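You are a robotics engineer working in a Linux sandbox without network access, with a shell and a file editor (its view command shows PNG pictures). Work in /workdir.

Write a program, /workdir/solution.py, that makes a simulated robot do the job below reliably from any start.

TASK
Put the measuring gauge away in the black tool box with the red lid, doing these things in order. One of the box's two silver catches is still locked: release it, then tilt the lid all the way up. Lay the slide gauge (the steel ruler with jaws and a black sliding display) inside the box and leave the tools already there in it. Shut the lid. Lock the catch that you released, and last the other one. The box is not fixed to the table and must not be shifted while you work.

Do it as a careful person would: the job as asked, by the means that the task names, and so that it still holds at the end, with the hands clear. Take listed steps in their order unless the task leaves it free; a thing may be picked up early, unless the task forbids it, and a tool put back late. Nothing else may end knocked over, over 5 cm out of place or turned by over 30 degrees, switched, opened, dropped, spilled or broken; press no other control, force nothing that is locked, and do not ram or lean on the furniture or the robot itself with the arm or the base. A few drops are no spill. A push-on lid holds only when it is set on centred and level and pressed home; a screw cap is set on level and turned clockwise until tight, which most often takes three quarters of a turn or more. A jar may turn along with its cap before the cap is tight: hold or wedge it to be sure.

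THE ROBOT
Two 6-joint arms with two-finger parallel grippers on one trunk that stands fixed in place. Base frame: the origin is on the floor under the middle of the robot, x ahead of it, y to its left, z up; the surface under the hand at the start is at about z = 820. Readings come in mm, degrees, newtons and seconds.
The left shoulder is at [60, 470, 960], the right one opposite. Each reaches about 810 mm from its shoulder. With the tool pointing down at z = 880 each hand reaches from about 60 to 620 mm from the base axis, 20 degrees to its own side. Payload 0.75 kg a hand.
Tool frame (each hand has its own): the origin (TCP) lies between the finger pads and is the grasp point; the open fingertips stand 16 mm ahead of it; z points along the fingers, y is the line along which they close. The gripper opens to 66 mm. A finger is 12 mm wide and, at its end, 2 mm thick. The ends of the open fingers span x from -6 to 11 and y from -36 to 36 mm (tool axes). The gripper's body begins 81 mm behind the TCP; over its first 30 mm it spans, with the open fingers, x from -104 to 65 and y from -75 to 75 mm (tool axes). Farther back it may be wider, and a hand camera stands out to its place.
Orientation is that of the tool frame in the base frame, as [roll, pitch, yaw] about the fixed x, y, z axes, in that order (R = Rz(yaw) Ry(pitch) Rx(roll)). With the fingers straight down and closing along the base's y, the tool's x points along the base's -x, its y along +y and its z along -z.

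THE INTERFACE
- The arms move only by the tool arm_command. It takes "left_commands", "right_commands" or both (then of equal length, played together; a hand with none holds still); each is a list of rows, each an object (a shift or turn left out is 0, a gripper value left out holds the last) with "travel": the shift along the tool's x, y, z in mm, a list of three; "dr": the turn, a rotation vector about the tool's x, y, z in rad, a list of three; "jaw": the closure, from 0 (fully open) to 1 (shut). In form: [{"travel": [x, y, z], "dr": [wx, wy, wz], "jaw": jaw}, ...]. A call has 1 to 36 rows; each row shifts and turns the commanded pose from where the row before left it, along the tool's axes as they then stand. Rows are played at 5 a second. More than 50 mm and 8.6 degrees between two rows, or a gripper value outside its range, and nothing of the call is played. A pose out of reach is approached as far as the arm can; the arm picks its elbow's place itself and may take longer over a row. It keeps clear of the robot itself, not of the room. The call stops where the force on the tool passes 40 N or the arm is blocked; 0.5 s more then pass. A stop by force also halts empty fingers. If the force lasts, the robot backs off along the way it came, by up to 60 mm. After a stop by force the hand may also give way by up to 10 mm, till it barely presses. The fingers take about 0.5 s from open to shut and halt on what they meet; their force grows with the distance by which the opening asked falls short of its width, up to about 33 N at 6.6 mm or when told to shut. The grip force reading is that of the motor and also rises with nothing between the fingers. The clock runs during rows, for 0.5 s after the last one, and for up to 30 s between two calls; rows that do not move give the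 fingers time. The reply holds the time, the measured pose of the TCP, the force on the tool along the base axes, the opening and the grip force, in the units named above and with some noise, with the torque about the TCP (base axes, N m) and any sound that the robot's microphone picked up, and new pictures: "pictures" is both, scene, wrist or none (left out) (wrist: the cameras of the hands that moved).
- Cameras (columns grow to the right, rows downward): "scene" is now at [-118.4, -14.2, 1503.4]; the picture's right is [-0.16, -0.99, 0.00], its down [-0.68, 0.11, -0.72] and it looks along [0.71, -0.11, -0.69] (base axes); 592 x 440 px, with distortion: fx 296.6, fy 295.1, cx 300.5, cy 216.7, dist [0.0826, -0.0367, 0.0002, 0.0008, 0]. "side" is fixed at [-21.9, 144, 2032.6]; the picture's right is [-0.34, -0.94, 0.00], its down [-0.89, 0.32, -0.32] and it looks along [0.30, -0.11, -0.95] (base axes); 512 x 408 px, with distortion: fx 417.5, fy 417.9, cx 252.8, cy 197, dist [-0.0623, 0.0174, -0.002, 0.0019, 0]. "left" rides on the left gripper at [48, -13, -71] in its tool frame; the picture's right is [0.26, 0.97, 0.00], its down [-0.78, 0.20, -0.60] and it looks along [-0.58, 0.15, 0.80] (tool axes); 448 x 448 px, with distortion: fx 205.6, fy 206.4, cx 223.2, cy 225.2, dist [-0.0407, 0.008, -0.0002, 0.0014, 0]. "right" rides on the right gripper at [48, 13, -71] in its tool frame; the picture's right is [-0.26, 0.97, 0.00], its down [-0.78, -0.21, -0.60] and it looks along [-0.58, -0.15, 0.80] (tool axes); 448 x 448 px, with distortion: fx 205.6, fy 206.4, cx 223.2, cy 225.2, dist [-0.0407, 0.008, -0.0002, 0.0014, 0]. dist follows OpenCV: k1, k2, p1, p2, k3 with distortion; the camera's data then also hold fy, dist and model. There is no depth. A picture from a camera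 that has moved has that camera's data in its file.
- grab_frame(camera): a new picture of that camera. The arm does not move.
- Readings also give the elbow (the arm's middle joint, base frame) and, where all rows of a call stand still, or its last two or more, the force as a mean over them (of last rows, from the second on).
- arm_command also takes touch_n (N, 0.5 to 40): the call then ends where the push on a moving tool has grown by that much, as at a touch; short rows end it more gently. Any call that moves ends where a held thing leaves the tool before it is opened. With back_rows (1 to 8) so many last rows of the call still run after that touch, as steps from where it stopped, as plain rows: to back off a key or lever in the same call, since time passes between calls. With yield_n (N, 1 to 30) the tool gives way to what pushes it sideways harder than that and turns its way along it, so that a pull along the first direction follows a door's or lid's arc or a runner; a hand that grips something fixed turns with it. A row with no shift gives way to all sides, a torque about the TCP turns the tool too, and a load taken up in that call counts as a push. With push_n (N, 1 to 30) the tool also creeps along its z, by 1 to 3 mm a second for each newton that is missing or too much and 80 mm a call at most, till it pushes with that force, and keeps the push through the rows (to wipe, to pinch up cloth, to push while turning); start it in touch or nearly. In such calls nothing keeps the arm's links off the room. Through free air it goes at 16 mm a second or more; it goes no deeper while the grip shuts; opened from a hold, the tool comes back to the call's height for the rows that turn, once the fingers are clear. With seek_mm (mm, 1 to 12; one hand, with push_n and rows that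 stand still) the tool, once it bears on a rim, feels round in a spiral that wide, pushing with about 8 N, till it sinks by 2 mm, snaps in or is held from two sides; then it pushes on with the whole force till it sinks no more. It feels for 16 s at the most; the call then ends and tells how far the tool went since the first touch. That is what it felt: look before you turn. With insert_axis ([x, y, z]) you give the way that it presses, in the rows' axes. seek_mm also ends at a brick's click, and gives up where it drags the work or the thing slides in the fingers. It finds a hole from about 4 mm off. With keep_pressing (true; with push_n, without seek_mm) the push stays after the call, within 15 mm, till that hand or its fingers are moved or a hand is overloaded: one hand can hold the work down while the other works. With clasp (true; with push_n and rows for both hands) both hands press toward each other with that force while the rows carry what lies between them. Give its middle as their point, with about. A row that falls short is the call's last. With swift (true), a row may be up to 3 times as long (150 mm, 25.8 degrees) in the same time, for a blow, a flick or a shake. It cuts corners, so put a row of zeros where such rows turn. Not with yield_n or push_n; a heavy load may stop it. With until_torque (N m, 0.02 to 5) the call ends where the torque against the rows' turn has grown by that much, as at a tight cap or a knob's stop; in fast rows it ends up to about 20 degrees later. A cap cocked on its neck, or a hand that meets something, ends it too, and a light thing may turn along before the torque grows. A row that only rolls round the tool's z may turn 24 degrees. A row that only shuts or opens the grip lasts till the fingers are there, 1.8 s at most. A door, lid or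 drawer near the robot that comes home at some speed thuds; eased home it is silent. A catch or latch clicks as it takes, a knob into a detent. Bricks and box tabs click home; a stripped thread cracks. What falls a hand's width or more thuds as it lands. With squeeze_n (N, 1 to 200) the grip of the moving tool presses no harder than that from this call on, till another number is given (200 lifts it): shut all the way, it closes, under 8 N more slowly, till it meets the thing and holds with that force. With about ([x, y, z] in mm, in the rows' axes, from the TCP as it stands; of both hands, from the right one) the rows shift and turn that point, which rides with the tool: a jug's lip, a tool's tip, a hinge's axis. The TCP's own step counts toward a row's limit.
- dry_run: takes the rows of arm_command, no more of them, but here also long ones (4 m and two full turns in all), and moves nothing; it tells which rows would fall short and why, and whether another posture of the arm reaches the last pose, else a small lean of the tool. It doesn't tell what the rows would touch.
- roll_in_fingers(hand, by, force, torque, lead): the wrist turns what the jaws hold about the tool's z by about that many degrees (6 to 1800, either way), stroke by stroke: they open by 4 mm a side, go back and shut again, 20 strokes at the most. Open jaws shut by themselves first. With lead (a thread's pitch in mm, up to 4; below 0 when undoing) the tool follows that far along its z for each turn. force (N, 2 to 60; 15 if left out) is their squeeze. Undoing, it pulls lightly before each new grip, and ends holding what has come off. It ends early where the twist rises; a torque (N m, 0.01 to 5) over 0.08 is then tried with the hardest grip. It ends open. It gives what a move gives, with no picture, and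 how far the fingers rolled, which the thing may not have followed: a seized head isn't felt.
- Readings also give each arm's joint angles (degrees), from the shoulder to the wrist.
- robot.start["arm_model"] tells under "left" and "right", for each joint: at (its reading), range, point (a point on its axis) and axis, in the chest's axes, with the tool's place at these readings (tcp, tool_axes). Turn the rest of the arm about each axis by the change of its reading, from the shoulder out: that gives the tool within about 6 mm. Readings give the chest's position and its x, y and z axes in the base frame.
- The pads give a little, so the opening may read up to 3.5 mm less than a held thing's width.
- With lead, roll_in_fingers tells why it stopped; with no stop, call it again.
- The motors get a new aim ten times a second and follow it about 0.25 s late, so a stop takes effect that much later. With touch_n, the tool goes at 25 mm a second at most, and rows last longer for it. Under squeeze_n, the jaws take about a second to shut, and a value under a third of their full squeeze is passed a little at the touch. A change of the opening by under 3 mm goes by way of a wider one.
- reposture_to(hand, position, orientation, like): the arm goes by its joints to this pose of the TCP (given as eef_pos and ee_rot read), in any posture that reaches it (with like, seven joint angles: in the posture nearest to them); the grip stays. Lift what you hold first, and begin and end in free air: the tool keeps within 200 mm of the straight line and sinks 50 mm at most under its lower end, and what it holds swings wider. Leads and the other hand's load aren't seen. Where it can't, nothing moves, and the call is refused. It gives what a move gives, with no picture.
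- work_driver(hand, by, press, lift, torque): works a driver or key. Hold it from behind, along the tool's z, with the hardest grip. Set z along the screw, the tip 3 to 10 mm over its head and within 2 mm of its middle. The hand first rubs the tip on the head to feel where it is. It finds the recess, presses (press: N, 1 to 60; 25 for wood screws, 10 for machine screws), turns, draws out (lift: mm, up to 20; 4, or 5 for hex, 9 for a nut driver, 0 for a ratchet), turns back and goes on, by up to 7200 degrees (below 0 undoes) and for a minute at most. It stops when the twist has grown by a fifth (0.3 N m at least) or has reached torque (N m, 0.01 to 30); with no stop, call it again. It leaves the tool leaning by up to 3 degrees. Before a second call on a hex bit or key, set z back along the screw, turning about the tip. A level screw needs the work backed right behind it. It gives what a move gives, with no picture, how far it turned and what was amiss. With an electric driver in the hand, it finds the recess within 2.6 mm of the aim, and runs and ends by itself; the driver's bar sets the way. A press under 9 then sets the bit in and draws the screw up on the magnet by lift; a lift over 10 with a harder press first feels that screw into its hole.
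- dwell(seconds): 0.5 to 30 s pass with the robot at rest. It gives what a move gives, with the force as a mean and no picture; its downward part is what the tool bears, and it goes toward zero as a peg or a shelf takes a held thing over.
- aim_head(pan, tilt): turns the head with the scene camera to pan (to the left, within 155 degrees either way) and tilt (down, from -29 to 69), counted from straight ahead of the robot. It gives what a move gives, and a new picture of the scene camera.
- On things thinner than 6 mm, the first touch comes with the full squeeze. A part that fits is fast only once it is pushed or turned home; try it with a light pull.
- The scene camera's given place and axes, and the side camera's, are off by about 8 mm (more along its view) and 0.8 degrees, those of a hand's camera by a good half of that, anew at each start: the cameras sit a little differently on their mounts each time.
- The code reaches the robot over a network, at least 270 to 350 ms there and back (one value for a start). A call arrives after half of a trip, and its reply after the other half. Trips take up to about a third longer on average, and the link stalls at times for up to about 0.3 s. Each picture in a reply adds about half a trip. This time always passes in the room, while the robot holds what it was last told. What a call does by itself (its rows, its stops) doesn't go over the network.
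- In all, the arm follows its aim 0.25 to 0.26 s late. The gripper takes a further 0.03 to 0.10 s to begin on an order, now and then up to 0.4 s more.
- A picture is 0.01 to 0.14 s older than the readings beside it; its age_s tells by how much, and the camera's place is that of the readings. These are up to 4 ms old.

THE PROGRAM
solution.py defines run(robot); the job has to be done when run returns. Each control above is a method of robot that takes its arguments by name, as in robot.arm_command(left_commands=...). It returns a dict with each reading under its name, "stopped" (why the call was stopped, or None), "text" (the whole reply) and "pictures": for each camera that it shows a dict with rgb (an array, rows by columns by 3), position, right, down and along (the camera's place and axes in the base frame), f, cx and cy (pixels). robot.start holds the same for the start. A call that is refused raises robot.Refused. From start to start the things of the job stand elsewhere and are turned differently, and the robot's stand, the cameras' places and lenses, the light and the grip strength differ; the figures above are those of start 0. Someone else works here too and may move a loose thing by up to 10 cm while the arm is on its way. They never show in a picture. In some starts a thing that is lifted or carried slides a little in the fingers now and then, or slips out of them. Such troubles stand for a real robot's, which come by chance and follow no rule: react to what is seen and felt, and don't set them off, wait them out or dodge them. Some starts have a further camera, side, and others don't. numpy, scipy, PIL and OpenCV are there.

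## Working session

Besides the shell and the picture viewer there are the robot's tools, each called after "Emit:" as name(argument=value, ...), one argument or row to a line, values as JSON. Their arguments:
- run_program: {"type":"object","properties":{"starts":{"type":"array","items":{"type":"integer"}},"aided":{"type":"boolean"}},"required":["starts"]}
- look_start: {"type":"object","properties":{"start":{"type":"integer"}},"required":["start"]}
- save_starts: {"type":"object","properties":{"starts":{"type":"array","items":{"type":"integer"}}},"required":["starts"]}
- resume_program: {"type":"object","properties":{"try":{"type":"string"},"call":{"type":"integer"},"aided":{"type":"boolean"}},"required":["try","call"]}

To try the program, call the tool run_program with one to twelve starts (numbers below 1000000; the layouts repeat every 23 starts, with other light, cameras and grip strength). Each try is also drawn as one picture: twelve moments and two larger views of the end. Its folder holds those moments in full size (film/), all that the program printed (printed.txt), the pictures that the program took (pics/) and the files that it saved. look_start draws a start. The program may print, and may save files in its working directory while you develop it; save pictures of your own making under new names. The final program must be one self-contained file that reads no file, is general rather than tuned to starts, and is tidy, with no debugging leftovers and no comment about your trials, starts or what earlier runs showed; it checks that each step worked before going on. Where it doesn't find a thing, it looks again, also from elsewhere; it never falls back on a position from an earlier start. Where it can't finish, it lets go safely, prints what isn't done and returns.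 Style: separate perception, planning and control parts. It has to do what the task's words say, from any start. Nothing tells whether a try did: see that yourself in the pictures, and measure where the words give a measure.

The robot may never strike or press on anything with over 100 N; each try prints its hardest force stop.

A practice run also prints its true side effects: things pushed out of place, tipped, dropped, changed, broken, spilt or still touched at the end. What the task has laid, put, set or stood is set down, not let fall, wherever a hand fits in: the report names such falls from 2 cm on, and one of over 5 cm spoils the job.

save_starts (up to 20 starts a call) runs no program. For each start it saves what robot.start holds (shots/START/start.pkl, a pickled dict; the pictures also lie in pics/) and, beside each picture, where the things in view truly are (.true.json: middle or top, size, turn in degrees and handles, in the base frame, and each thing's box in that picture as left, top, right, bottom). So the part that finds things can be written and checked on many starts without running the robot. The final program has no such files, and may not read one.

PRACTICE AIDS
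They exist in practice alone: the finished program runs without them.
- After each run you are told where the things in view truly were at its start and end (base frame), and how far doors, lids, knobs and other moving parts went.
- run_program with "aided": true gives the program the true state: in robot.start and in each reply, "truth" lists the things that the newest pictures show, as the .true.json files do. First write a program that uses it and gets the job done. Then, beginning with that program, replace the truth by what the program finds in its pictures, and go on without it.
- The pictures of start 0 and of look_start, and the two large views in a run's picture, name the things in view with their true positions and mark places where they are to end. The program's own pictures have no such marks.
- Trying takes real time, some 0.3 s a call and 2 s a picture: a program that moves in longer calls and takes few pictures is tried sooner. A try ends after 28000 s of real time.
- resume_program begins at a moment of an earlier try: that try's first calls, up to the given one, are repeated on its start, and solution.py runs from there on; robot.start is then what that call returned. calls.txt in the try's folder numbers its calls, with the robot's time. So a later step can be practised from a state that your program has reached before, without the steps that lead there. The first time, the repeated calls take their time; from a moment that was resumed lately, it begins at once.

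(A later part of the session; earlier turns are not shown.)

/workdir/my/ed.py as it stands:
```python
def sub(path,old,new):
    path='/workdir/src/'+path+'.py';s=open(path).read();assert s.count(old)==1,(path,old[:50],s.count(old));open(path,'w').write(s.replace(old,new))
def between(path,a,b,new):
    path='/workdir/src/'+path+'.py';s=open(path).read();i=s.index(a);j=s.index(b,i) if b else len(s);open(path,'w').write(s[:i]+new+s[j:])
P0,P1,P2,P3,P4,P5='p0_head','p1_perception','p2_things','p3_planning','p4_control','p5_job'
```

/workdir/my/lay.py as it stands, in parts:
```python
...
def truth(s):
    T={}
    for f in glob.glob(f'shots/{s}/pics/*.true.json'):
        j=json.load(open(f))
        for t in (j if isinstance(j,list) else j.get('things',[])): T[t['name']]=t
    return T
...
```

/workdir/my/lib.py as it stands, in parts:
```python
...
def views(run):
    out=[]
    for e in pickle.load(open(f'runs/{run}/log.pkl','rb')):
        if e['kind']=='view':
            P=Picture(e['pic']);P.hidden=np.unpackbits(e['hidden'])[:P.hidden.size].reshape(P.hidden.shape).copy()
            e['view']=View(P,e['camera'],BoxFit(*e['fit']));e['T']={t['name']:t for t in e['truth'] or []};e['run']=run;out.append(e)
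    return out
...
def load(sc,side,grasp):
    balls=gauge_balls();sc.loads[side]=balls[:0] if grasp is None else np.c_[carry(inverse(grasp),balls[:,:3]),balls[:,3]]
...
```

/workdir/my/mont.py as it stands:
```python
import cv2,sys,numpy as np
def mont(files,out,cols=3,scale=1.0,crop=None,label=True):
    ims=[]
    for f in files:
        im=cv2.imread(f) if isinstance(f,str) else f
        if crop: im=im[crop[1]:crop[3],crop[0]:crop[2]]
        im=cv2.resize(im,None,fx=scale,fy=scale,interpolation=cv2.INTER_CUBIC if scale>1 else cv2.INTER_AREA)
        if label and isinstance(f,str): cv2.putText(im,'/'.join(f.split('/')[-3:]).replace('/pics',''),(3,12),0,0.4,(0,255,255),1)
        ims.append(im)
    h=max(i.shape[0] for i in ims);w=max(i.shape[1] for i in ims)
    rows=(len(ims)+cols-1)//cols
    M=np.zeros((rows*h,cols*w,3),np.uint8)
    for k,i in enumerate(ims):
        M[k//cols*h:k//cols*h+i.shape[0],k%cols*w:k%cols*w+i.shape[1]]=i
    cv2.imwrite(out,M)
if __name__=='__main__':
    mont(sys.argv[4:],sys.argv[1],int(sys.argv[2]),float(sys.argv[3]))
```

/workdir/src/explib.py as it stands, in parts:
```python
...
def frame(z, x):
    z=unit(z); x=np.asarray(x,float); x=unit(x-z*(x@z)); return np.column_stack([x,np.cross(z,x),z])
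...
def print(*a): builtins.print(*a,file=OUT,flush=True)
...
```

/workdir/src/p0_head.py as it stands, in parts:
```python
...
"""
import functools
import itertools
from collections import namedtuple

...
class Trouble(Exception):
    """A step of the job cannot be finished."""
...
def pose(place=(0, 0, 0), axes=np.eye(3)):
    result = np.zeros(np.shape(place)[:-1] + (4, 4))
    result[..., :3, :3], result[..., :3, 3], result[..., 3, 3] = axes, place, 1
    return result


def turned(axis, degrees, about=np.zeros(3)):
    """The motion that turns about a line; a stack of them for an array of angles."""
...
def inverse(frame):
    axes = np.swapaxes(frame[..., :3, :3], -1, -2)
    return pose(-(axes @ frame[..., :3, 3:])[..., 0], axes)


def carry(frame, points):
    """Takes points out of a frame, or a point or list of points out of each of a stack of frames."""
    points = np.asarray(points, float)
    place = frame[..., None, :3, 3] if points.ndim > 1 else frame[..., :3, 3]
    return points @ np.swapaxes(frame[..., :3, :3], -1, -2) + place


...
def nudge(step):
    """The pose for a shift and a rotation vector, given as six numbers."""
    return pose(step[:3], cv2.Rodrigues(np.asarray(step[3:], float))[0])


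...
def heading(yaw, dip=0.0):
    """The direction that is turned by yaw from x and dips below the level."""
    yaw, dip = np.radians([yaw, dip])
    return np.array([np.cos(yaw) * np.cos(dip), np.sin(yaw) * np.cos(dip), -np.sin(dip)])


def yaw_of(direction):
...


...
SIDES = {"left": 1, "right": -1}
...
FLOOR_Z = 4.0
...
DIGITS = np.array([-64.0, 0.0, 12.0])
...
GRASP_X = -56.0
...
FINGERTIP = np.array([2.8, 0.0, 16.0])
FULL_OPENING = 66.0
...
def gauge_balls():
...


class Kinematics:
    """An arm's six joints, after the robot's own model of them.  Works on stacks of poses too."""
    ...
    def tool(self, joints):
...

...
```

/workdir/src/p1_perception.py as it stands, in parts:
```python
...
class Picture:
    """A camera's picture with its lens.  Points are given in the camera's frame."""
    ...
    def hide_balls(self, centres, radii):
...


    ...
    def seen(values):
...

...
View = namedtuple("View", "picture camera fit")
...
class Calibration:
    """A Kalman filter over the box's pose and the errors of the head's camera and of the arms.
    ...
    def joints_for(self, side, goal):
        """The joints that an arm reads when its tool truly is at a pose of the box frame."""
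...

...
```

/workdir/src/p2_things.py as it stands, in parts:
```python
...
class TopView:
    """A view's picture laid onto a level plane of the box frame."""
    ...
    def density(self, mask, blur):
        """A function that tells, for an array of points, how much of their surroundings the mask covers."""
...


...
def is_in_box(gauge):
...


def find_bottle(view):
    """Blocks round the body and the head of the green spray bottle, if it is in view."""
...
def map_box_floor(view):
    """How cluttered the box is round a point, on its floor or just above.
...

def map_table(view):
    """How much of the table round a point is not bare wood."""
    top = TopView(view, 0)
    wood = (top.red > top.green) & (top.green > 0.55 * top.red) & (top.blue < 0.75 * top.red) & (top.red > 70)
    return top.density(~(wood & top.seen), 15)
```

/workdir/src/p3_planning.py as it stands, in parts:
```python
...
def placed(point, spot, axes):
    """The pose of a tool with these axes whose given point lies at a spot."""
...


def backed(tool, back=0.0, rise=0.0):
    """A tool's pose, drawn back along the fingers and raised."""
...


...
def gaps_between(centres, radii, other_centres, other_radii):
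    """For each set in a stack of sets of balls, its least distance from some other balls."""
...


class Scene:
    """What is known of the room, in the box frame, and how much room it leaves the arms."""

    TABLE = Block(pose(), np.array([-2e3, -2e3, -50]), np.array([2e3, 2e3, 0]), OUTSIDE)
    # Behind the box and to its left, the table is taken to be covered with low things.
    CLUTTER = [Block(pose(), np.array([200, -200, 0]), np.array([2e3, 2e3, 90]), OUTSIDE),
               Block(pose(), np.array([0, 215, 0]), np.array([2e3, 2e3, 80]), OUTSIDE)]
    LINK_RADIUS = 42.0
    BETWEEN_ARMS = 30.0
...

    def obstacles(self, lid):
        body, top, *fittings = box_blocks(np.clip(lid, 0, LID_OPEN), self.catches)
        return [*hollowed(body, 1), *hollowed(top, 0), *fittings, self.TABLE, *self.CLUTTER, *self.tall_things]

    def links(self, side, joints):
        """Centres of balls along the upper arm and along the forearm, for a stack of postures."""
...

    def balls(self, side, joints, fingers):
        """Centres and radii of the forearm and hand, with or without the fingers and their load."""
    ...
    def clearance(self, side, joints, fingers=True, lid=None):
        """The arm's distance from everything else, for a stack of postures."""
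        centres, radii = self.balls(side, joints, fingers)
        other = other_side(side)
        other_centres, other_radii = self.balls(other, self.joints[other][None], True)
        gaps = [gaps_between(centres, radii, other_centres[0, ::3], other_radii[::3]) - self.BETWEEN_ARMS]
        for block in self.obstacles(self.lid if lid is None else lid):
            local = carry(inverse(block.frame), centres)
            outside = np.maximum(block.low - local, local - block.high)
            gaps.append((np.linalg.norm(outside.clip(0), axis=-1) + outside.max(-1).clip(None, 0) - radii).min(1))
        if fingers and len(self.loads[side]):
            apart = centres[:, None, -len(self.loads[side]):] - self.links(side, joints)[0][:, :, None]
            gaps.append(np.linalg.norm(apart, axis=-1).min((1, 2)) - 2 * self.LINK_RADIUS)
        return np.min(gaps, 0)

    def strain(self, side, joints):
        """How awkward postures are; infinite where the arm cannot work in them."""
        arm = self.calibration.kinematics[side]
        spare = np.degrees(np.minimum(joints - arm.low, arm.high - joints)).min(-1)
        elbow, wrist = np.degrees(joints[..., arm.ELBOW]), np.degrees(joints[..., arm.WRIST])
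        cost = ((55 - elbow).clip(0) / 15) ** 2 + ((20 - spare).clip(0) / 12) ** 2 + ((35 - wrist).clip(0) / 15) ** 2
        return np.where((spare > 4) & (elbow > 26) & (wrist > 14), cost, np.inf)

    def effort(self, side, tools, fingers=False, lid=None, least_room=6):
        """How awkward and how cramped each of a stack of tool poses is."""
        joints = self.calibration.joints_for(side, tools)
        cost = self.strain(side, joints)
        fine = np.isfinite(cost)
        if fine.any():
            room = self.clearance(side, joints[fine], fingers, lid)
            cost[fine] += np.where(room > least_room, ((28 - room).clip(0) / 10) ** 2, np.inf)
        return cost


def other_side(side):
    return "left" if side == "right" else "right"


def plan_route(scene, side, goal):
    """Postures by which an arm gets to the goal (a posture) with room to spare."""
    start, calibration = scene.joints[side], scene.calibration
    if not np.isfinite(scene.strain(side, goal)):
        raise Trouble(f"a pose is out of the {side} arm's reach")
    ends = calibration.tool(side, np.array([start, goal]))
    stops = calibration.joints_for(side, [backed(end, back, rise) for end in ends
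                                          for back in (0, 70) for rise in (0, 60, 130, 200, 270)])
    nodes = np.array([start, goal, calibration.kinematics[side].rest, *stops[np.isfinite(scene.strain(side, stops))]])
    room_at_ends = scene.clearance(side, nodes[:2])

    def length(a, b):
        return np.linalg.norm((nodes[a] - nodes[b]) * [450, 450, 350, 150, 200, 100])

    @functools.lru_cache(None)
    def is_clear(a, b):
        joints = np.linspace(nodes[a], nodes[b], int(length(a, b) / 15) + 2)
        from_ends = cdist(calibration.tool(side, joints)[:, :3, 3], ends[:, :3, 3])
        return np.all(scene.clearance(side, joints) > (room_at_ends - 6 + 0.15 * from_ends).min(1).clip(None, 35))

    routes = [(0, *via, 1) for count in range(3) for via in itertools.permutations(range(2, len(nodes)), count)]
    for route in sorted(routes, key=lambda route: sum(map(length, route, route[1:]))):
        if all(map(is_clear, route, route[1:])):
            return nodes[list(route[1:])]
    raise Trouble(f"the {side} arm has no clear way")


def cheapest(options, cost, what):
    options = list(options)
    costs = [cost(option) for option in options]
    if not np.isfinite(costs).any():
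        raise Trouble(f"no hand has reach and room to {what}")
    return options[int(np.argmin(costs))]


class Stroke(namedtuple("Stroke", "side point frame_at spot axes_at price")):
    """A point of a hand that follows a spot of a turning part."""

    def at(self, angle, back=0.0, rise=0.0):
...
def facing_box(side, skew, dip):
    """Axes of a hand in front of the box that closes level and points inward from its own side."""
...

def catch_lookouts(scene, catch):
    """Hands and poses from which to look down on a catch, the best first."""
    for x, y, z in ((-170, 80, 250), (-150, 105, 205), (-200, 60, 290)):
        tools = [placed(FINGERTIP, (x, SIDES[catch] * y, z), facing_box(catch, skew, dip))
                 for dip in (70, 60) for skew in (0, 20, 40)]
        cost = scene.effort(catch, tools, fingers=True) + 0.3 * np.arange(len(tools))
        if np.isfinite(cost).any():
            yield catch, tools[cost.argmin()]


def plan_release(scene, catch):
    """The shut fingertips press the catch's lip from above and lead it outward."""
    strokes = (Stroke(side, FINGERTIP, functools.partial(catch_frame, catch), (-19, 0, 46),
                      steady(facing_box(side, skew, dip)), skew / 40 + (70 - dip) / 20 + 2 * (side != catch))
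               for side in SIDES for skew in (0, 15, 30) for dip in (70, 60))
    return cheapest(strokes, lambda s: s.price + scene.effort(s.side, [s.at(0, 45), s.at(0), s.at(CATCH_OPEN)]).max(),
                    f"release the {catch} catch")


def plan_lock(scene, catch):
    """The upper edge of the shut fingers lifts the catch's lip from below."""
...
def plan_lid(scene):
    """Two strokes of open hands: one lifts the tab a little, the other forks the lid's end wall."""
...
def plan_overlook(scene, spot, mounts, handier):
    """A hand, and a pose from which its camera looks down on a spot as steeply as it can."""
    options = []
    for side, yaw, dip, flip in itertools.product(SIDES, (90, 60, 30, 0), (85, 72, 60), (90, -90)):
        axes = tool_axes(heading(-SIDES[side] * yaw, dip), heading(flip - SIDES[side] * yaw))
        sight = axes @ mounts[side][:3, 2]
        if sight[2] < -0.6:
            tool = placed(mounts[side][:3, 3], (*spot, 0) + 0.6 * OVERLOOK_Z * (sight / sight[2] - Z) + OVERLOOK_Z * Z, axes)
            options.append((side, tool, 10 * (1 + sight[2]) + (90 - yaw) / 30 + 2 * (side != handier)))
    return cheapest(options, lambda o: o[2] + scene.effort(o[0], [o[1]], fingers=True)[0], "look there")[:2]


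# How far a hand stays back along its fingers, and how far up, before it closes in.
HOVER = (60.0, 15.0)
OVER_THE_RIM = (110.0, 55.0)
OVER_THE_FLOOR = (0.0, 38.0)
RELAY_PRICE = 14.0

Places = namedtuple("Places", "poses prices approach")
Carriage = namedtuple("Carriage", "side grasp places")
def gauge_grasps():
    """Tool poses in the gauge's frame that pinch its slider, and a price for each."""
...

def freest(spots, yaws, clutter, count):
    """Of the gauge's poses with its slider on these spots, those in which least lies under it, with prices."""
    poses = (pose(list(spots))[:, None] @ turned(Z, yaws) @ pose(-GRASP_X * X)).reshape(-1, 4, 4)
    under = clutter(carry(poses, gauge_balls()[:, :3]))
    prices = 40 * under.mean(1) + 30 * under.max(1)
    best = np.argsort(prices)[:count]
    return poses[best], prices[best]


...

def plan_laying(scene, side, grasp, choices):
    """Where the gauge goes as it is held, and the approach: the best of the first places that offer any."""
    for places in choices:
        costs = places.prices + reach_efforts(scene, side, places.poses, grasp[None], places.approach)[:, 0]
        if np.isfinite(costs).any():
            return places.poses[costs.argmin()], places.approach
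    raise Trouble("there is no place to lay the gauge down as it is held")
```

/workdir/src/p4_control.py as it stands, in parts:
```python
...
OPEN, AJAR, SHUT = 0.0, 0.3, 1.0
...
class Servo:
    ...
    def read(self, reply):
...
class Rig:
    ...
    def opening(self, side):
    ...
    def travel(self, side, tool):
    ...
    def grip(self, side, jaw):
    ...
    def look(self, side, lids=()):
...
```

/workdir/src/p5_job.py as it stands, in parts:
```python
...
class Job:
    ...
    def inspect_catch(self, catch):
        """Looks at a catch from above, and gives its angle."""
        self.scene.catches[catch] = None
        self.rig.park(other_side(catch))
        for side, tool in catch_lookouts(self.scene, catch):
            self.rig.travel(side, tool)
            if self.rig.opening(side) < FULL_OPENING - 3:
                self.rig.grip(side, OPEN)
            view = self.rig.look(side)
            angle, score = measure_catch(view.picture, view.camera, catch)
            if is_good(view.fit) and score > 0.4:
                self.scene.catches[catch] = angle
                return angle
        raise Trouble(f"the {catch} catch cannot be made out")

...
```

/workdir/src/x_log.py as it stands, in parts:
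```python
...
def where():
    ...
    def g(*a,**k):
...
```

```bash
cd /workdir && cp -r src old/src_v3 && cat > my/c0.py <<'EOF'
# choices of the catch and lid planners on all layouts
exec(open('my/lib.py').read());from lay import truth
def make(s):
    r=pickle.load(open(f'shots/{s}/start.pkl','rb'));T=truth(s);K={k:Kinematics(r,k) for k in SIDES}
    b=np.array(T['tool box lid']['pivot'])-[102,0,120];sc=Scene(Calibration(K,pose(b)),{k:K[k].rest for k in SIDES})
    P=Picture(r['pictures']['scene']);hv=View(P,pose(-b)@P.stated_pose,None)
    for side in SIDES:
        c,ra=sc.balls(side,K[side].rest[None],True);P.hide_balls(carry(inverse(hv.camera),c[0]),ra+8)
    M={k:inverse(K[k].home)@Picture(r['pictures'][k]).stated_pose for k in SIDES}
    return sc,T,b,hv,M
def E(sc,side,tools,**k):
    q=sc.calibration.joints_for(side,np.array(tools));return '%s e%d r%d'%(side[0],np.degrees(q[:,2]).min(),sc.clearance(side,q,False,**k).min())
if __name__=='__main__':
  for s in range(23):
    sc,T,b,hv,M=make(s);sc.catches={'left':0,'right':70};o=[]
    for c in SIDES: side,t=next(catch_lookouts(sc,c));o+=[E(sc,side,[t])]
    r=plan_release(sc,'left');o+=['rel',E(sc,r.side,[r.at(0,45),r.at(0),r.at(70)]),r.price];sc.catches['left']=70
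    l,f=plan_lid(sc);o+=['lift',E(sc,l.side,[l.at(0),l.at(0,70)]),l.price,'fork',E(sc,f.side,[f.at(19)],lid=19),E(sc,f.side,[f.at(105)],lid=105),round(f.price,2),'lock']
    for c in SIDES: a=plan_lock(sc,c);o+=[E(sc,a.side,[a.at(80,45),a.at(80),a.at(0)]),a.price]
    sc.lid=105;side,t=plan_overlook(sc,(-10,0),M,'right');o+=['over',E(sc,side,[t])]
    print(s,b[:2].astype(int),*o)
EOF
OMP_NUM_THREADS=1 timeout 500 python3 my/c0.py | tee my/c0_before.txt
```

```text
0 [390  20] l e82 r196 r e71 r196 rel l e98 r43 0.0 lift l e113 r43 0.0 fork r e128 r48 r e72 r48 0.0 lock l e134 r35 0.0 r e126 r35 0.0 over r e48 r74
1 [460  93] l e92 r196 r e53 r180 rel l e105 r43 0.0 lift l e127 r43 0.0 fork r e106 r49 r e55 r51 0.25 lock l e146 r35 0.0 r e107 r35 0.0 over l e60 r73
2 [510  30] l e72 r196 r e53 r196 rel l e86 r43 0.0 lift l e109 r43 0.0 fork r e100 r49 r e59 r39 0.5 lock l e130 r35 0.0 r e117 r35 0.0 over l e37 r98
3 [364 -30] l e69 r196 r e85 r196 rel l e88 r43 0.0 lift l e101 r43 0.0 fork r e136 r48 r e84 r48 0.0 lock l e124 r35 0.0 r e137 r35 0.0 over r e71 r74
4 [429  20] l e79 r196 r e68 r196 rel l e95 r43 0.0 lift l e112 r43 0.0 fork r e119 r48 r e57 r48 0.0 lock l e133 r35 0.0 r e125 r35 0.0 over r e49 r104
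5 [369  70] l e94 r196 r e55 r196 rel l e110 r43 0.0 lift l e125 r43 0.0 fork r e127 r49 r e75 r49 0.0 lock l e145 r35 0.0 r e114 r35 0.0 over l e78 r72
6 [414  20] l e80 r196 r e69 r196 rel l e96 r43 0.0 lift l e113 r43 0.0 fork r e123 r48 r e63 r48 0.0 lock l e134 r35 0.0 r e125 r35 0.0 over r e38 r74
7 [460 -12] l e67 r196 r e74 r196 rel l e84 r43 0.0 lift l e103 r43 0.0 fork r e114 r49 r e66 r51 0.25 lock l e125 r35 0.0 r e130 r35 0.0 over r e51 r99
8 [428  20] l e79 r196 r e68 r196 rel l e95 r43 0.0 lift l e112 r43 0.0 fork r e120 r49 r e57 r49 0.0 lock l e133 r35 0.0 r e125 r35 0.0 over r e49 r103
9 [379  70] l e93 r196 r e55 r196 rel l e109 r43 0.0 lift l e125 r43 0.0 fork r e126 r49 r e72 r49 0.0 lock l e145 r35 0.0 r e115 r35 0.0 over l e78 r76
10 [435  70] l e90 r196 r e49 r196 rel l e104 r43 0.0 lift r e88 r43 0.0 fork l e122 r48 l e59 r48 0.0 lock l e143 r35 0.0 r e113 r35 0.0 over l e62 r73
11 [363  20] l e83 r196 r e72 r196 rel l e100 r43 0.0 lift l e113 r43 0.0 fork r e133 r48 r e81 r48 0.0 lock l e135 r35 0.0 r e126 r35 0.0 over r e56 r75
12 [460 -86] l e48 r190 r e91 r196 rel l e63 r43 0.0 lift r e125 r43 0.0 fork l e107 r48 l e56 r51 0.25 lock l e108 r35 0.0 r e144 r35 0.0 over r e58 r74
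13 [390  20] l e82 r196 r e71 r196 rel l e98 r43 0.0 lift l e113 r43 0.0 fork r e128 r49 r e72 r49 0.0 lock l e134 r35 0.0 r e126 r35 0.0 over r e48 r74
14 [423  20] l e79 r196 r e69 r196 rel l e95 r43 0.0 lift l e112 r43 0.0 fork r e121 r49 r e60 r49 0.0 lock l e134 r35 0.0 r e125 r35 0.0 over r e34 r74
15 [460 178] l e105 r196 r e53 r127 rel l e117 r43 0.0 lift l e144 r43 0.0 fork r e94 r49 r e53 r39 0.5 lock l e156 r35 0.5 r e83 r35 0.0 over l e75 r72
16 [458 -30] l e62 r196 r e79 r196 rel l e80 r43 0.0 lift l e98 r43 0.0 fork r e116 r48 r e68 r51 0.25 lock l e121 r35 0.0 r e134 r35 0.0 over r e41 r74
17 [460  57] l e85 r196 r e51 r196 rel l e99 r43 0.0 lift l e119 r43 0.0 fork r e110 r49 r e60 r51 0.25 lock l e139 r35 0.0 r e115 r35 0.0 over l e51 r74
18 [460   2] l e71 r196 r e70 r196 rel l e87 r43 0.0 lift l e106 r43 0.0 fork r e114 r48 r e65 r51 0.25 lock l e128 r35 0.0 r e127 r35 0.0 over r e47 r104
19 [460  -3] l e70 r196 r e71 r196 rel l e86 r43 0.0 lift l e105 r43 0.0 fork r e114 r49 r e65 r51 0.25 lock l e127 r35 0.0 r e128 r35 0.0 over r e47 r98
20 [415  20] l e80 r196 r e69 r196 rel l e96 r43 0.0 lift l e113 r43 0.0 fork r e123 r49 r e63 r49 0.0 lock l e134 r35 0.0 r e125 r35 0.0 over r e38 r74
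21 [428 -30] l e65 r196 r e82 r196 rel l e83 r43 0.0 lift l e99 r43 0.0 fork r e122 r48 r e61 r48 0.0 lock l e123 r35 0.0 r e135 r35 0.0 over r e53 r74
22 [460 -11] l e67 r196 r e74 r196 rel l e84 r43 0.0 lift l e103 r43 0.0 fork r e114 r49 r e66 r51 0.25 lock l e125 r35 0.0 r e130 r35 0.0 over r e50 r99
```

```bash
cd /workdir && cat > my/b4.py <<'EOF'
exec(open('my/lib.py').read())
ims=[]
for run in ['012_start15','012_start9','012_start10','012_start12','011_start2']:
    V=views(run);h=[e for e in V if e['side'] is None and ('views_of_table' in e['where'] or 'search_gauge' in e['where'])][0]
    f=map_table(h['view']);tv=TopView(h['view'],0,half_size=(420,700),cell=3)
    ims.append(np.vstack([(255*(tv.colour[...,::-1]/255)**.8*(.5+.5*tv.seen[...,None])).astype(np.uint8),cv2.cvtColor((f(tv.points)*255).astype(np.uint8),cv2.COLOR_GRAY2BGR)]))
cv2.imwrite('my/a.png',np.hstack(ims))
EOF
OMP_NUM_THREADS=1 timeout 500 python3 my/b4.py
```

```text
Traceback (most recent call last):
  File "/workdir/my/b4.py", line 4, in <module>
    V=views(run);h=[e for e in V if e['side'] is None and ('views_of_table' in e['where'] or 'search_gauge' in e['where'])][0]
                   ~~~~~~~~~~~~~~~~~~~~~~~~~~~~~~~~~~~~~~~~~~~~~~~~~~~~~~~~~~~~~~~~~~~~~~~~~~~~~~~~~~~~~~~~~~~~~~~~~~~~~~~~^^^
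IndexError: list index out of range
```

View /workdir/my/a.png

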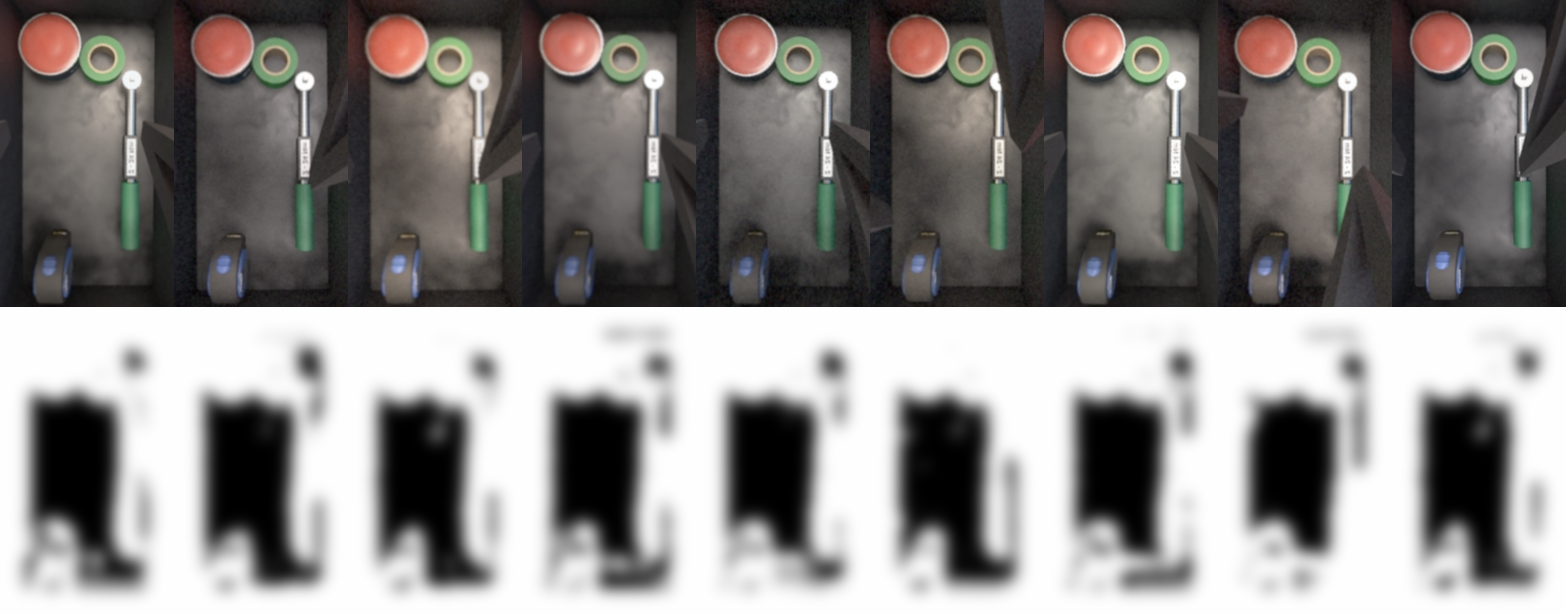

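```bash
cd /workdir && sed -i "s/,'011_start2'//" my/b4.py && OMP_NUM_THREADS=1 timeout 500 python3 my/b4.py
```

```text
(no output)
```

View /workdir/my/a.png

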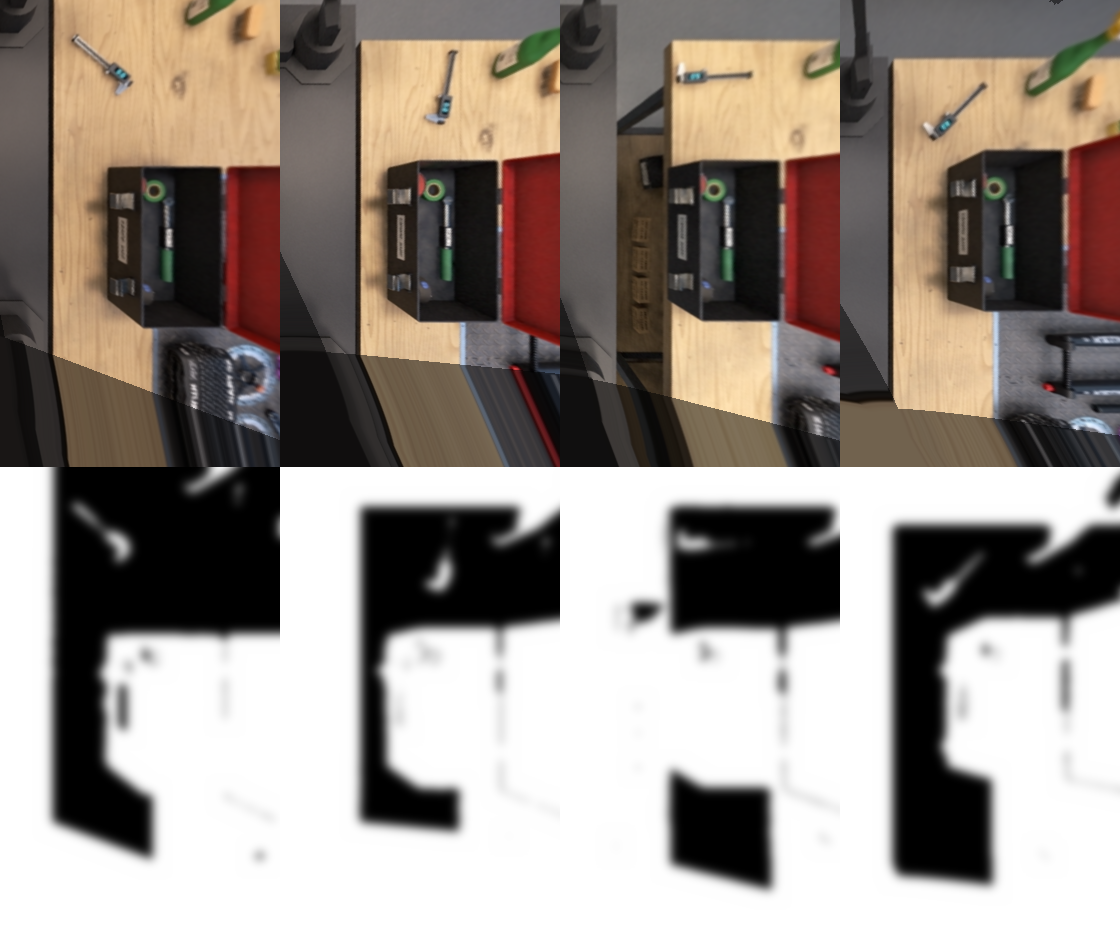

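```bash
cd /workdir && cat > my/e1.py <<'EOF'
from ed import *
sub(P0,"import functools\n","import functools\nimport heapq\n")
between(P3,'    def strain(self','def other_side','''    def strain(self, side, joints):
        """How awkward postures are; infinite where the arm cannot work in them.

        A nearly straight arm is dear, since the friction of its joints then reads as a large force.
        """
        arm = self.calibration.kinematics[side]
        spare = np.degrees(np.minimum(joints - arm.low, arm.high - joints)).min(-1)
        elbow, wrist = np.degrees(joints[..., arm.ELBOW]), np.degrees(joints[..., arm.WRIST])
        cost = lack(elbow, 55, 15) + lack(elbow, 48, 4) + lack(spare, 20, 12) + lack(spare, 9, 2) + lack(wrist, 35, 15)
        return np.where((spare > 2) & (elbow > 24) & (wrist > 14), cost, np.inf)

    def effort(self, side, tools, fingers=False, lid=None):
        """How awkward and how cramped each of a stack of tool poses is."""
        joints = self.calibration.joints_for(side, tools)
        cost = self.strain(side, joints)
        fine = np.isfinite(cost)
        if fine.any():
            room = self.clearance(side, joints[fine], fingers, lid)
            cost[fine] += np.where(room > 6, lack(room, 28, 10) + lack(room, 14, 1.5), np.inf)
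        return cost


def lack(value, enough, scale):
    """The price of having less than enough."""
    return (np.clip(enough - value, 0, None) / scale) ** 2


''')
between(P3,'def plan_route','def cheapest','''def plan_route(scene, side, goal):
    """Postures by which an arm gets to the goal (a posture) with room to spare.

    The way leads through postures near either end, in which the hand is drawn back or raised, or the arm folded.
    """
    calibration, rest = scene.calibration, scene.calibration.kinematics[side].rest
    if not np.isfinite(scene.strain(side, goal)):
        raise Trouble(f"a pose is out of the {side} arm's reach")
    ends = np.array([scene.joints[side], goal])
    tools, room_at_ends = calibration.tool(side, ends), scene.clearance(side, ends)
    raised = calibration.joints_for(side, [backed(tool, back, rise) for tool in tools
                                           for back in (0, 70) for rise in (0, 60, 130, 200, 270)])
    stops = np.vstack([rest] + [raised + share * (rest - raised) * [0, 1, 1, 1, 1, 0] for share in (0, 0.25, 0.5, 0.9)])
    nodes = np.vstack([ends, stops[np.isfinite(scene.strain(side, stops))]])
    lengths = cdist(nodes, nodes, w=np.square([450, 450, 350, 150, 200, 100]))
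    tolls = 30 + 80 * scene.strain(side, nodes)

    def is_clear(a, b):
        joints = np.linspace(nodes[a], nodes[b], int(lengths[a, b] / 15) + 2)
        from_ends = cdist(calibration.tool(side, joints)[:, :3, 3], tools[:, :3, 3])
        return np.all(scene.clearance(side, joints) > (room_at_ends - 6 + 0.15 * from_ends).min(1).clip(None, 35))

    queue, unreached = [(0, 0, (0,))], set(range(len(nodes)))
    while queue:
        _, cost, route = heapq.heappop(queue)
        last = route[-1]
        if last in unreached and (last == 0 or is_clear(route[-2], last)):
            if last == 1:
                return nodes[list(route[1:])]
            unreached.remove(last)
            for node in unreached:
                so_far = cost + lengths[last, node] + tolls[node]
                heapq.heappush(queue, (so_far + lengths[node, 1], so_far, (*route, node)))
    raise Trouble(f"the {side} arm has no clear way")


''')
sub(P3,"HOVER = (60.0, 15.0)","HOVER = (0.0, 75.0)")
sub(P3,"RELAY_PRICE = 14.0","RELAY_PRICE = 9.0")
between(P3,'def freest','def plan_laying','''def free_places(spots, yaws, clutter):
    """The gauge's poses with its slider on these spots, and a price for what lies under each."""
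    poses = (pose(list(spots))[:, None] @ turned(Z, yaws) @ pose(-GRASP_X * X)).reshape(-1, 4, 4)
    under = clutter(carry(poses, gauge_balls()[:, :3]))
    return poses, 25 * under.mean(1) + 12 * under.max(1)


def places_in_box(clutter):
    """The hand fits between the box's walls only near its middle line."""
    spots = itertools.product((-6, -3, 0, 3, 6), range(-96, 97, 12), [FLOOR_Z])
    poses, prices = free_places(spots, np.r_[74:107:4, -106:-73:4], clutter)
    fair = prices < prices.min() + 13
    return Places(poses[fair], prices[fair] - prices.min(), OVER_THE_RIM)


def places_on_table(clutter):
    in_front = itertools.product((-230, -215, -200), range(-150, 151, 50), [0])
    beside = itertools.product(range(-180, 121, 50), (-430, -380, -330, 330, 380), [0])
    poses, prices = free_places([*in_front, *beside], np.arange(0, 360, 30), clutter)
    return Places(poses[prices < 5], prices[prices < 5], HOVER)


def reach_efforts(scene, side, poses, grasps, approach):
    """What it costs a hand to get to the gauge, indexed by its pose and by the grasp."""
    tools = (poses[:, None] @ grasps).reshape(-1, 4, 4)
    cost = np.zeros(len(tools))
    for stage in ((0, 0), OVER_THE_FLOOR, approach):
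        fine = np.isfinite(cost)
        cost[fine] = np.maximum(cost[fine], scene.effort(side, backed(tools[fine], *stage)))
    return cost.reshape(len(poses), len(grasps))


def plan_carriage(scene, gauge, in_box, on_table, relay_price):
    """Which hand takes the gauge, how, and where to: into the box, or else to the table within better reach."""
    grasps, grasp_prices = gauge_grasps()

    def efforts(poses, approach):
        return np.array([reach_efforts(scene, side, poses, grasps, approach) for side in SIDES])

    def best(costs, places):
        costs = costs + places.prices[:, None]
        hand, _, grasp = np.unravel_index(costs.argmin(), costs.shape)
        return costs.min(), Carriage(list(SIDES)[hand], grasps[grasp], places)

    taking = efforts(gauge[None], HOVER) + grasp_prices
    laying = efforts(in_box.poses, in_box.approach)
    finishing = (laying + in_box.prices[:, None]).min(1, keepdims=True) + grasp_prices
    options = [best(taking + laying, in_box)]
    if options[0][0] > finishing.min() + relay_price and len(on_table.poses):
        relaying = efforts(on_table.poses, on_table.approach)
        detours = np.linalg.norm(on_table.poses[:, :3, 3] - gauge[:3, 3], axis=1) / 200
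        prices = on_table.prices + detours + (relaying + finishing).min((0, 2)) + relay_price
        options.append(best(taking + relaying, on_table._replace(prices=prices)))
    return cheapest(options, lambda option: option[0], "carry the gauge")[1]


''')
between(P2,'def map_table',None,'''def map_table(view):
    """How much of the table round a point is not bare wood.  The shelf under it is told apart by its shade."""
    top = TopView(view, 0)
    wood = (top.red > top.green) & (top.green > 0.55 * top.red) & (top.blue < 0.75 * top.red) & top.seen
    return top.density(~wood | (top.red < 0.55 * np.percentile(top.red * wood, 97)), 22)


''')
EOF
cd my && python3 e1.py && cd .. && OMP_NUM_THREADS=1 timeout 500 python3 my/c0.py > my/c0_after.txt; diff <(sed 's/over.*//' my/c0_before.txt) <(sed 's/over.*//' my/c0_after.txt); sed 's/.*over//' my/c0_after.txt | tr '\n' ';'
cat > my/c1.py <<'EOF'
exec(open('my/c0.py').read().split("if __name__")[0])
import os
if not os.path.exists('my/beds.pkl') or 'fresh' in sys.argv:
    B=[]
    for run in sorted(glob.glob('runs/012*')):
        o=[e for e in views(run[5:]) if 'overlook' in e['where']][0];B.append(tuple(places_in_box(map_box_floor(o['view']))))
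    pickle.dump(B,open('my/beds.pkl','wb'));print([len(b[0]) for b in B])
B=[Places(*b) for b in pickle.load(open('my/beds.pkl','rb'))]
c0=cheapest;CO=[]
def cheapest(o,c,w):
    o=list(o)
    if 'gauge' in w: CO[:]=[round(float(x[0]),1) for x in o]
    return c0(o,c,w)
def go(sc,side,tool=None):
    q=sc.calibration.kinematics[side].rest if tool is None else sc.calibration.joints_for(side,tool)
    r=plan_route(sc,side,q);sc.joints[side]=q;return '(%d e%d)'%(len(r),np.degrees(r[:,2]).min())
def trial(s,seed):
    rng=np.random.default_rng([s,seed]);sc,T,b,hv,M=make(s);sc.lid=105;sc.catches={'left':70,'right':70};g=T['slide gauge'];t=time.time()
    sc.tall_things=find_bottle(hv);tm=map_table(hv);table=places_on_table(tm);beds=B[rng.integers(len(B))]
    G0=G=pose(np.array([*g['centre'][:2],820])-b)@turned(Z,g['yaw'])@pose([0,19,0])
    if seed:
        sc.calibration.state[12:24]=rng.normal(size=12)*np.tile(Calibration.OFFSET_DOUBT,2)
        for _ in range(100):
            G=pose(heading(rng.uniform(0,360))*rng.uniform(30,100))@G0@turned(Z,rng.uniform(-35,35));pts=carry(G,gauge_balls()[:,:3])
            if tm(pts[None]).max()<.4 and np.all(np.abs(pts[:,1])>225) and all(np.linalg.norm(pts[:,:2]-k.frame[:2,3],axis=1).min()>70 for k in sc.tall_things):break
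    o=[s,seed,b[:2].astype(int),(carry(G,DIGITS)[:2]).astype(int),int(yaw_of(G[:3,0]))]
    try:
      for n in range(4):
        side,grasp,places=plan_carriage(sc,G,beds,table,RELAY_PRICE*(n+1));o+=['|',list(CO),side[0],int(round(np.degrees(np.arcsin(grasp[0,2])))),'+-'[int(grasp[0,0]<0)]]
        go(sc,other_side(side));o+=[go(sc,side,backed(G@grasp,*HOVER)),E(sc,side,[G@grasp])[2:]];load(sc,side,grasp)
        grasp=grasp@nudge(rng.normal(size=6)*[1.5,.5,1,.01,.02,.01])
        G,ap=plan_laying(sc,side,grasp,(places,table));o+=['->',carry(G,GRASP_X*X)[:2].round().astype(int),round(yaw_of(G[:3,0])),go(sc,side,backed(G@grasp,*ap)),E(sc,side,[G@grasp,backed(G@grasp,*OVER_THE_FLOOR)])[2:]];load(sc,side,None)
        if is_in_box(G): go(sc,side);break
    except Trouble as e: o+=['FAIL',e]
    print(*o,'%.0fs'%(time.time()-t),flush=True)
if __name__=='__main__':
    for seed in eval(sys.argv[2]):
        for s in eval(sys.argv[1]): trial(s,seed)
EOF
OMP_NUM_THREADS=1 timeout 550 python3 my/c1.py "range(23)" "[0]" fresh
```

```text
16c16
< 15 [460 178] l e105 r196 r e53 r127 rel l e117 r43 0.0 lift l e144 r43 0.0 fork r e94 r49 r e53 r39 0.5 lock l e156 r35 0.5 r e83 r35 0.0 
---
> 15 [460 178] l e105 r196 r e25 r176 rel l e117 r43 0.0 lift l e144 r43 0.0 fork r e94 r49 r e53 r39 0.5 lock l e154 r44 1.5 r e83 r35 0.0 
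 r e48 r74; l e60 r73; l e43 r102; r e71 r74; r e49 r104; l e78 r72; l e55 r73; r e51 r99; r e49 r103; l e78 r76; l e62 r73; r e56 r75; r e58 r74; r e48 r74; l e52 r73; l e75 r72; r e57 r99; l e51 r74; r e47 r104; r e47 r98; l e54 r76; r e53 r74; r e50 r99;[669, 508, 599, 604, 743, 515, 665, 766, 608, 515, 659, 641]
0 0 [390  20] [ -21 -321] -143 | [3.1] r 15 + (1 e101) e106 r29 -> [ 3 12] 78 (2 e50) e57 r14 26s
1 0 [460  93] [-105 -364] 142 | [14.7, 13.7] r 10 + (1 e109) e114 r76 -> [-215    0] 90 (2 e48) e53 r35 | [17.5] r 30 - (2 e70) e81 r12 -> [ -3 -36] 86 (2 e49) e43 r12 35s
2 0 [510  30] [-116 -467] -119 | [10.6] r 30 - (1 e103) e107 r47 -> [  3 -24] 82 (3 e47) e42 r13 9s
3 0 [364 -30] [  24 -325] -49 | [2.3] r 5 - (1 e114) e119 r63 -> [-3 12] 78 (3 e46) e63 r15 28s
4 0 [429  20] [ -79 -388] -39 | [3.8] r 20 + (1 e129) e135 r57 -> [ 0 12] 86 (2 e48) e51 r15 18s
5 0 [369  70] [  98 -348] 14 | [4.2] r 20 + (1 e106) e111 r57 -> [-3 12] 86 (2 e47) e49 r14 25s
6 0 [414  20] [-152 -321] 35 | [5.4] r 15 - (1 e139) e146 r59 -> [ -3 -12] 86 (2 e44) e54 r14 18s
7 0 [460 -12] [  25 -386] -164 | [12.1] r -25 - (1 e119) e123 r46 -> [ 6 48] -102 (3 e48) e45 r14 14s
8 0 [428  20] [-119 -342] -99 | [4.5] r 20 - (1 e117) e123 r51 -> [-3 12] 82 (3 e45) e49 r14 19s
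9 0 [379  70] [  60 -372] -80 | [4.9] r 20 + (1 e93) e97 r33 -> [-3  0] 86 (3 e46) e50 r13 21s
10 0 [435  70] [ -28 -461] -4 | [8.0] r 25 + (1 e130) e136 r46 -> [  0 -12] 86 (2 e49) e47 r14 17s
11 0 [363  20] [ -61 -320] -59 | [3.0] r 10 - (1 e124) e130 r46 -> [0 0] 78 (3 e48) e59 r14 24s
12 0 [460 -86] [-116 -315] -46 | [1.6] r 5 + (1 e126) e133 r47 -> [ -3 -24] 82 (2 e46) e65 r16 18s
13 0 [390  20] [-123 -404] -57 | [3.1] r 15 + (1 e139) e146 r67 -> [-3 12] 86 (2 e49) e57 r15 25s
14 0 [423  20] [ -57 -324] -29 | [3.9] r 15 + (1 e119) e125 r38 -> [3 0] 82 (3 e46) e53 r15 16s
15 0 [460 178] [ -71 -472] -140 | [inf, 14.9] r 0 + (1 e109) e114 r80 -> [-180 -330] 90 (1 e104) e107 r80 | [inf, 25.8] r 10 + (1 e112) e117 r76 -> [-230 -150] 90 (2 e78) e82 r28 | [inf, 37.8] r 30 - (1 e96) e100 r47 -> [-230    0] 90 (2 e38) e43 r21 FAIL no hand has reach and room to carry the gauge 111s
16 0 [458 -30] [ -10 -373] 21 | [3.2] r 10 + (1 e110) e116 r76 -> [ -3 -24] 78 (3 e43) e57 r13 16s
17 0 [460  57] [ -24 -268] -38 | [32.7, 16.2] r -10 - (1 e81) e87 r18 -> [-215  -50] 90 (3 e50) e54 r36 | [inf, 25.9] r -5 - (1 e59) e66 r30 -> [-180 -330] 90 (3 e67) e123 r58 | [6.4] r 30 + (1 e138) e144 r35 -> [ -3 -12] 86 (2 e54) e49 r13 59s
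18 0 [460   2] [-122 -332] -13 | [4.5] r 20 + (1 e132) e138 r57 -> [-3  0] 86 (3 e48) e53 r15 14s
19 0 [460  -3] [-187 -366] -62 | [2.7] r 15 + (1 e136) e142 r67 -> [ -3 -24] 82 (2 e41) e53 r12 17s
```

```bash
cd /workdir && cat > my/e1.py <<'EOF'
from ed import *
sub(P3,'''class Scene:''','''def distance_from(blocks, points):
    """How far each of a list of points lies outside the nearest block."""
    columns, nearest = np.ascontiguousarray(points.T, np.float32), np.inf
    for block in blocks:
        frame = inverse(block.frame @ pose((block.low + block.high) / 2)).astype(np.float32)
        outside = np.abs(frame[:3, :3] @ columns + frame[:3, 3:]) - np.float32(block.high - block.low)[:, None] / 2
        nearest = np.minimum(nearest, np.square(outside.clip(0)).sum(0))
    return np.sqrt(nearest)


class Scene:''')
between(P3,'''        gaps = [gaps_between(''','''        if fingers and len''','''        gaps = [gaps_between(centres, radii, other_centres[0, ::3], other_radii[::3]) - self.BETWEEN_ARMS]
        distances = distance_from(self.obstacles(self.lid if lid is None else lid), centres.reshape(-1, 3))
        gaps.append((distances.reshape(centres.shape[:2]) - radii).min(1))
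''')
sub(P3,'''            apart = centres[:, None, -len(self.loads[side]):] - self.links(side, joints)[0][:, :, None]
            gaps.append(np.linalg.norm(apart, axis=-1)''','''            from_arm = centres[:, None, -len(self.loads[side]):] - self.links(side, joints)[0][:, :, None]
            gaps.append(np.linalg.norm(from_arm, axis=-1)''')
between(P3,'def catch_lookouts','def plan_release','''def catch_lookouts(scene, catch):
    """Poses from which the hand on its side looks down on a catch, the best first."""
    lookouts = []
    for rank, (x, y, z) in enumerate(((-170, 80, 250), (-150, 105, 205), (-200, 60, 290), (-175, 130, 215))):
        tools = [placed(FINGERTIP, (x, SIDES[catch] * y, z), facing_box(catch, skew, dip))
                 for dip in (70, 60) for skew in (0, 20, 40)]
        cost = scene.effort(catch, tools, fingers=True) + 0.3 * np.arange(len(tools)) + rank
        lookouts.append((cost.min(), rank, tools[cost.argmin()]))
    return [tool for cost, _, tool in sorted(lookouts) if np.isfinite(cost)]


''')
sub(P5,'''        for side, tool in catch_lookouts(self.scene, catch):
            self.rig.travel(side, tool)
            if self.rig.opening(side) < FULL_OPENING - 3:
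                self.rig.grip(side, OPEN)
            view = self.rig.look(side)''','''        for tool in catch_lookouts(self.scene, catch):
            self.rig.travel(catch, tool)
            if self.rig.opening(catch) < FULL_OPENING - 3:
                self.rig.grip(catch, OPEN)
            view = self.rig.look(catch)''')
sub(P3,'''    def obstacles(self, lid):''','''    def with_arms_parked(self):
        scene = copy.copy(self)
        scene.joints = {side: arm.rest for side, arm in self.calibration.kinematics.items()}
        return scene

    def obstacles(self, lid):''')
sub(P0,"import functools\n","import copy\nimport functools\n")
sub(P3,'''    grasps, grasp_prices = gauge_grasps()

''','''    scene, (grasps, grasp_prices) = scene.with_arms_parked(), gauge_grasps()

''')
sub(P3,'''    options = []
    for side, yaw, dip''','''    scene, options = scene.with_arms_parked(), []
    for side, yaw, dip''')
sub(P3,"range(-150, 151, 50), [0])","range(-300, 151, 50), [0])")
EOF
cd my && python3 e1.py && cd .. && sed -i 's/side,t=next(catch_lookouts(sc,c));o+=\[E(sc,side,\[t\])\]/o+=[E(sc,c,catch_lookouts(sc,c)[:1])]/' my/c0.py; (OMP_NUM_THREADS=1 timeout 500 python3 my/c0.py > my/c0_after.txt; diff <(sed 's/over.*//' my/c0_before.txt) <(sed 's/over.*//' my/c0_after.txt)) & OMP_NUM_THREADS=1 timeout 550 python3 my/c1.py "[0,1,2,7,15,17,20,21,22]" "[0]"; wait
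```

```text
0 0 [390  20] [ -21 -321] -143 | [3.1] r 15 + (1 e101) e106 r29 -> [ 3 12] 78 (2 e50) e57 r14 8s
1 0 [460  93] [-105 -364] 142 | [14.7, 13.7] r 10 + (1 e109) e114 r76 -> [-215    0] 90 (2 e48) e53 r35 | [1.0] l -5 - (2 e94) e106 r38 -> [-3 12] 78 (2 e46) e64 r18 12s
2 0 [510  30] [-116 -467] -119 | [10.6] r 30 - (1 e103) e107 r47 -> [  3 -24] 82 (3 e47) e42 r13 3s
16c16
< 15 [460 178] l e105 r196 r e53 r127 rel l e117 r43 0.0 lift l e144 r43 0.0 fork r e94 r49 r e53 r39 0.5 lock l e156 r35 0.5 r e83 r35 0.0 
---
> 15 [460 178] l e105 r196 r e53 r127 rel l e117 r43 0.0 lift l e144 r43 0.0 fork r e94 r49 r e53 r39 0.5 lock l e154 r44 1.5 r e83 r35 0.0 
7 0 [460 -12] [  25 -386] -164 | [12.1] r -25 - (1 e119) e123 r46 -> [ 6 48] -102 (3 e48) e45 r14 5s
15 0 [460 178] [ -71 -472] -140 | [inf, 12.4] r 0 + (1 e109) e114 r80 -> [-200 -250] 90 (1 e89) e92 r42 | [1.5] l -10 - (2 e55) e62 r24 -> [-6  0] 78 (2 e64) e83 r18 16s
17 0 [460  57] [ -24 -268] -38 | [32.7, 16.2] r -10 - (1 e81) e87 r18 -> [-215  -50] 90 (3 e50) e54 r36 | [1.6] l -10 - (2 e79) e90 r36 -> [-6 12] 86 (2 e45) e61 r17 12s
20 0 [415  20] [  37 -395] -117 | [3.4] r 15 + (1 e91) e96 r67 -> [0 0] 78 (3 e43) e52 r13 7s
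21 0 [428 -30] [ -76 -372] 17 | [3.1] r 10 - (1 e129) e135 r71 -> [ -3 -24] 86 (3 e55) e67 r15 6s
22 0 [460 -11] [  31 -410] -145 | [11.1] r -30 - (1 e118) e123 r35 -> [ 6 60] -98 (2 e51) e45 r17 4s
```

```bash
cd /workdir && (OMP_NUM_THREADS=1 timeout 570 python3 my/c1.py "range(23)" "[1,2,3]" > my/o1.txt 2>&1 & OMP_NUM_THREADS=1 timeout 570 python3 my/c1.py "range(23)" "[4,5,6]" > my/o2.txt 2>&1; wait); cat my/o1.txt my/o2.txt | wc -l; cat my/o1.txt my/o2.txt | grep -E "FAIL|e[23][0-9][ )]|r[0-9] |\|.*\|.*\|" | cut -c1-260; echo relays; cat my/o1.txt my/o2.txt | grep -E "\|.*\|" | cut -d' ' -f1 | sort -n | uniq -c | tr '\n' ';'
```

```text
138
14 2 [423  20] [ -66 -251] -13 FAIL no hand has reach and room to carry the gauge 6s
22 3 [460 -11] [ -46 -476] -178 | [9.5] r 10 + (1 e104) e109 r34 -> [ -3 -36] 82 (2 e39) e55 r12 6s
3 4 [364 -30] [  56 -361] -17 | [1.7] r 0 - (2 e103) e113 r37 FAIL the right arm has no clear way 10s
16 4 [458 -30] [  34 -434] 4 | [4.4] r 15 - (1 e103) e108 r49 FAIL the right arm has no clear way 3s
17 4 [460  57] [ -86 -293] -60 | [22.6, 14.9] r 5 - (1 e104) e109 r28 -> [-200    0] 90 (4 e34) e53 r24 | [2.3] l -15 - (2 e97) e106 r21 -> [ -6 -12] 82 (2 e49) e60 r18 11s
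5 5 [369  70] [  79 -247] -15 FAIL no hand has reach and room to carry the gauge 7s
7 5 [460 -12] [  86 -385] -142 FAIL no hand has reach and room to carry the gauge 4s
9 6 [379  70] [ 191 -389] -110 | [8.2] r 15 + FAIL the right arm has no clear way 7s
18 6 [460   2] [ -85 -366] 10 | [5.7] r 15 - (1 e126) e132 r66 -> [ -3 -24] 82 (2 e39) e51 r12 4s
relays
      1 1;      2 2;      1 7;      6 15;      1 17;
```

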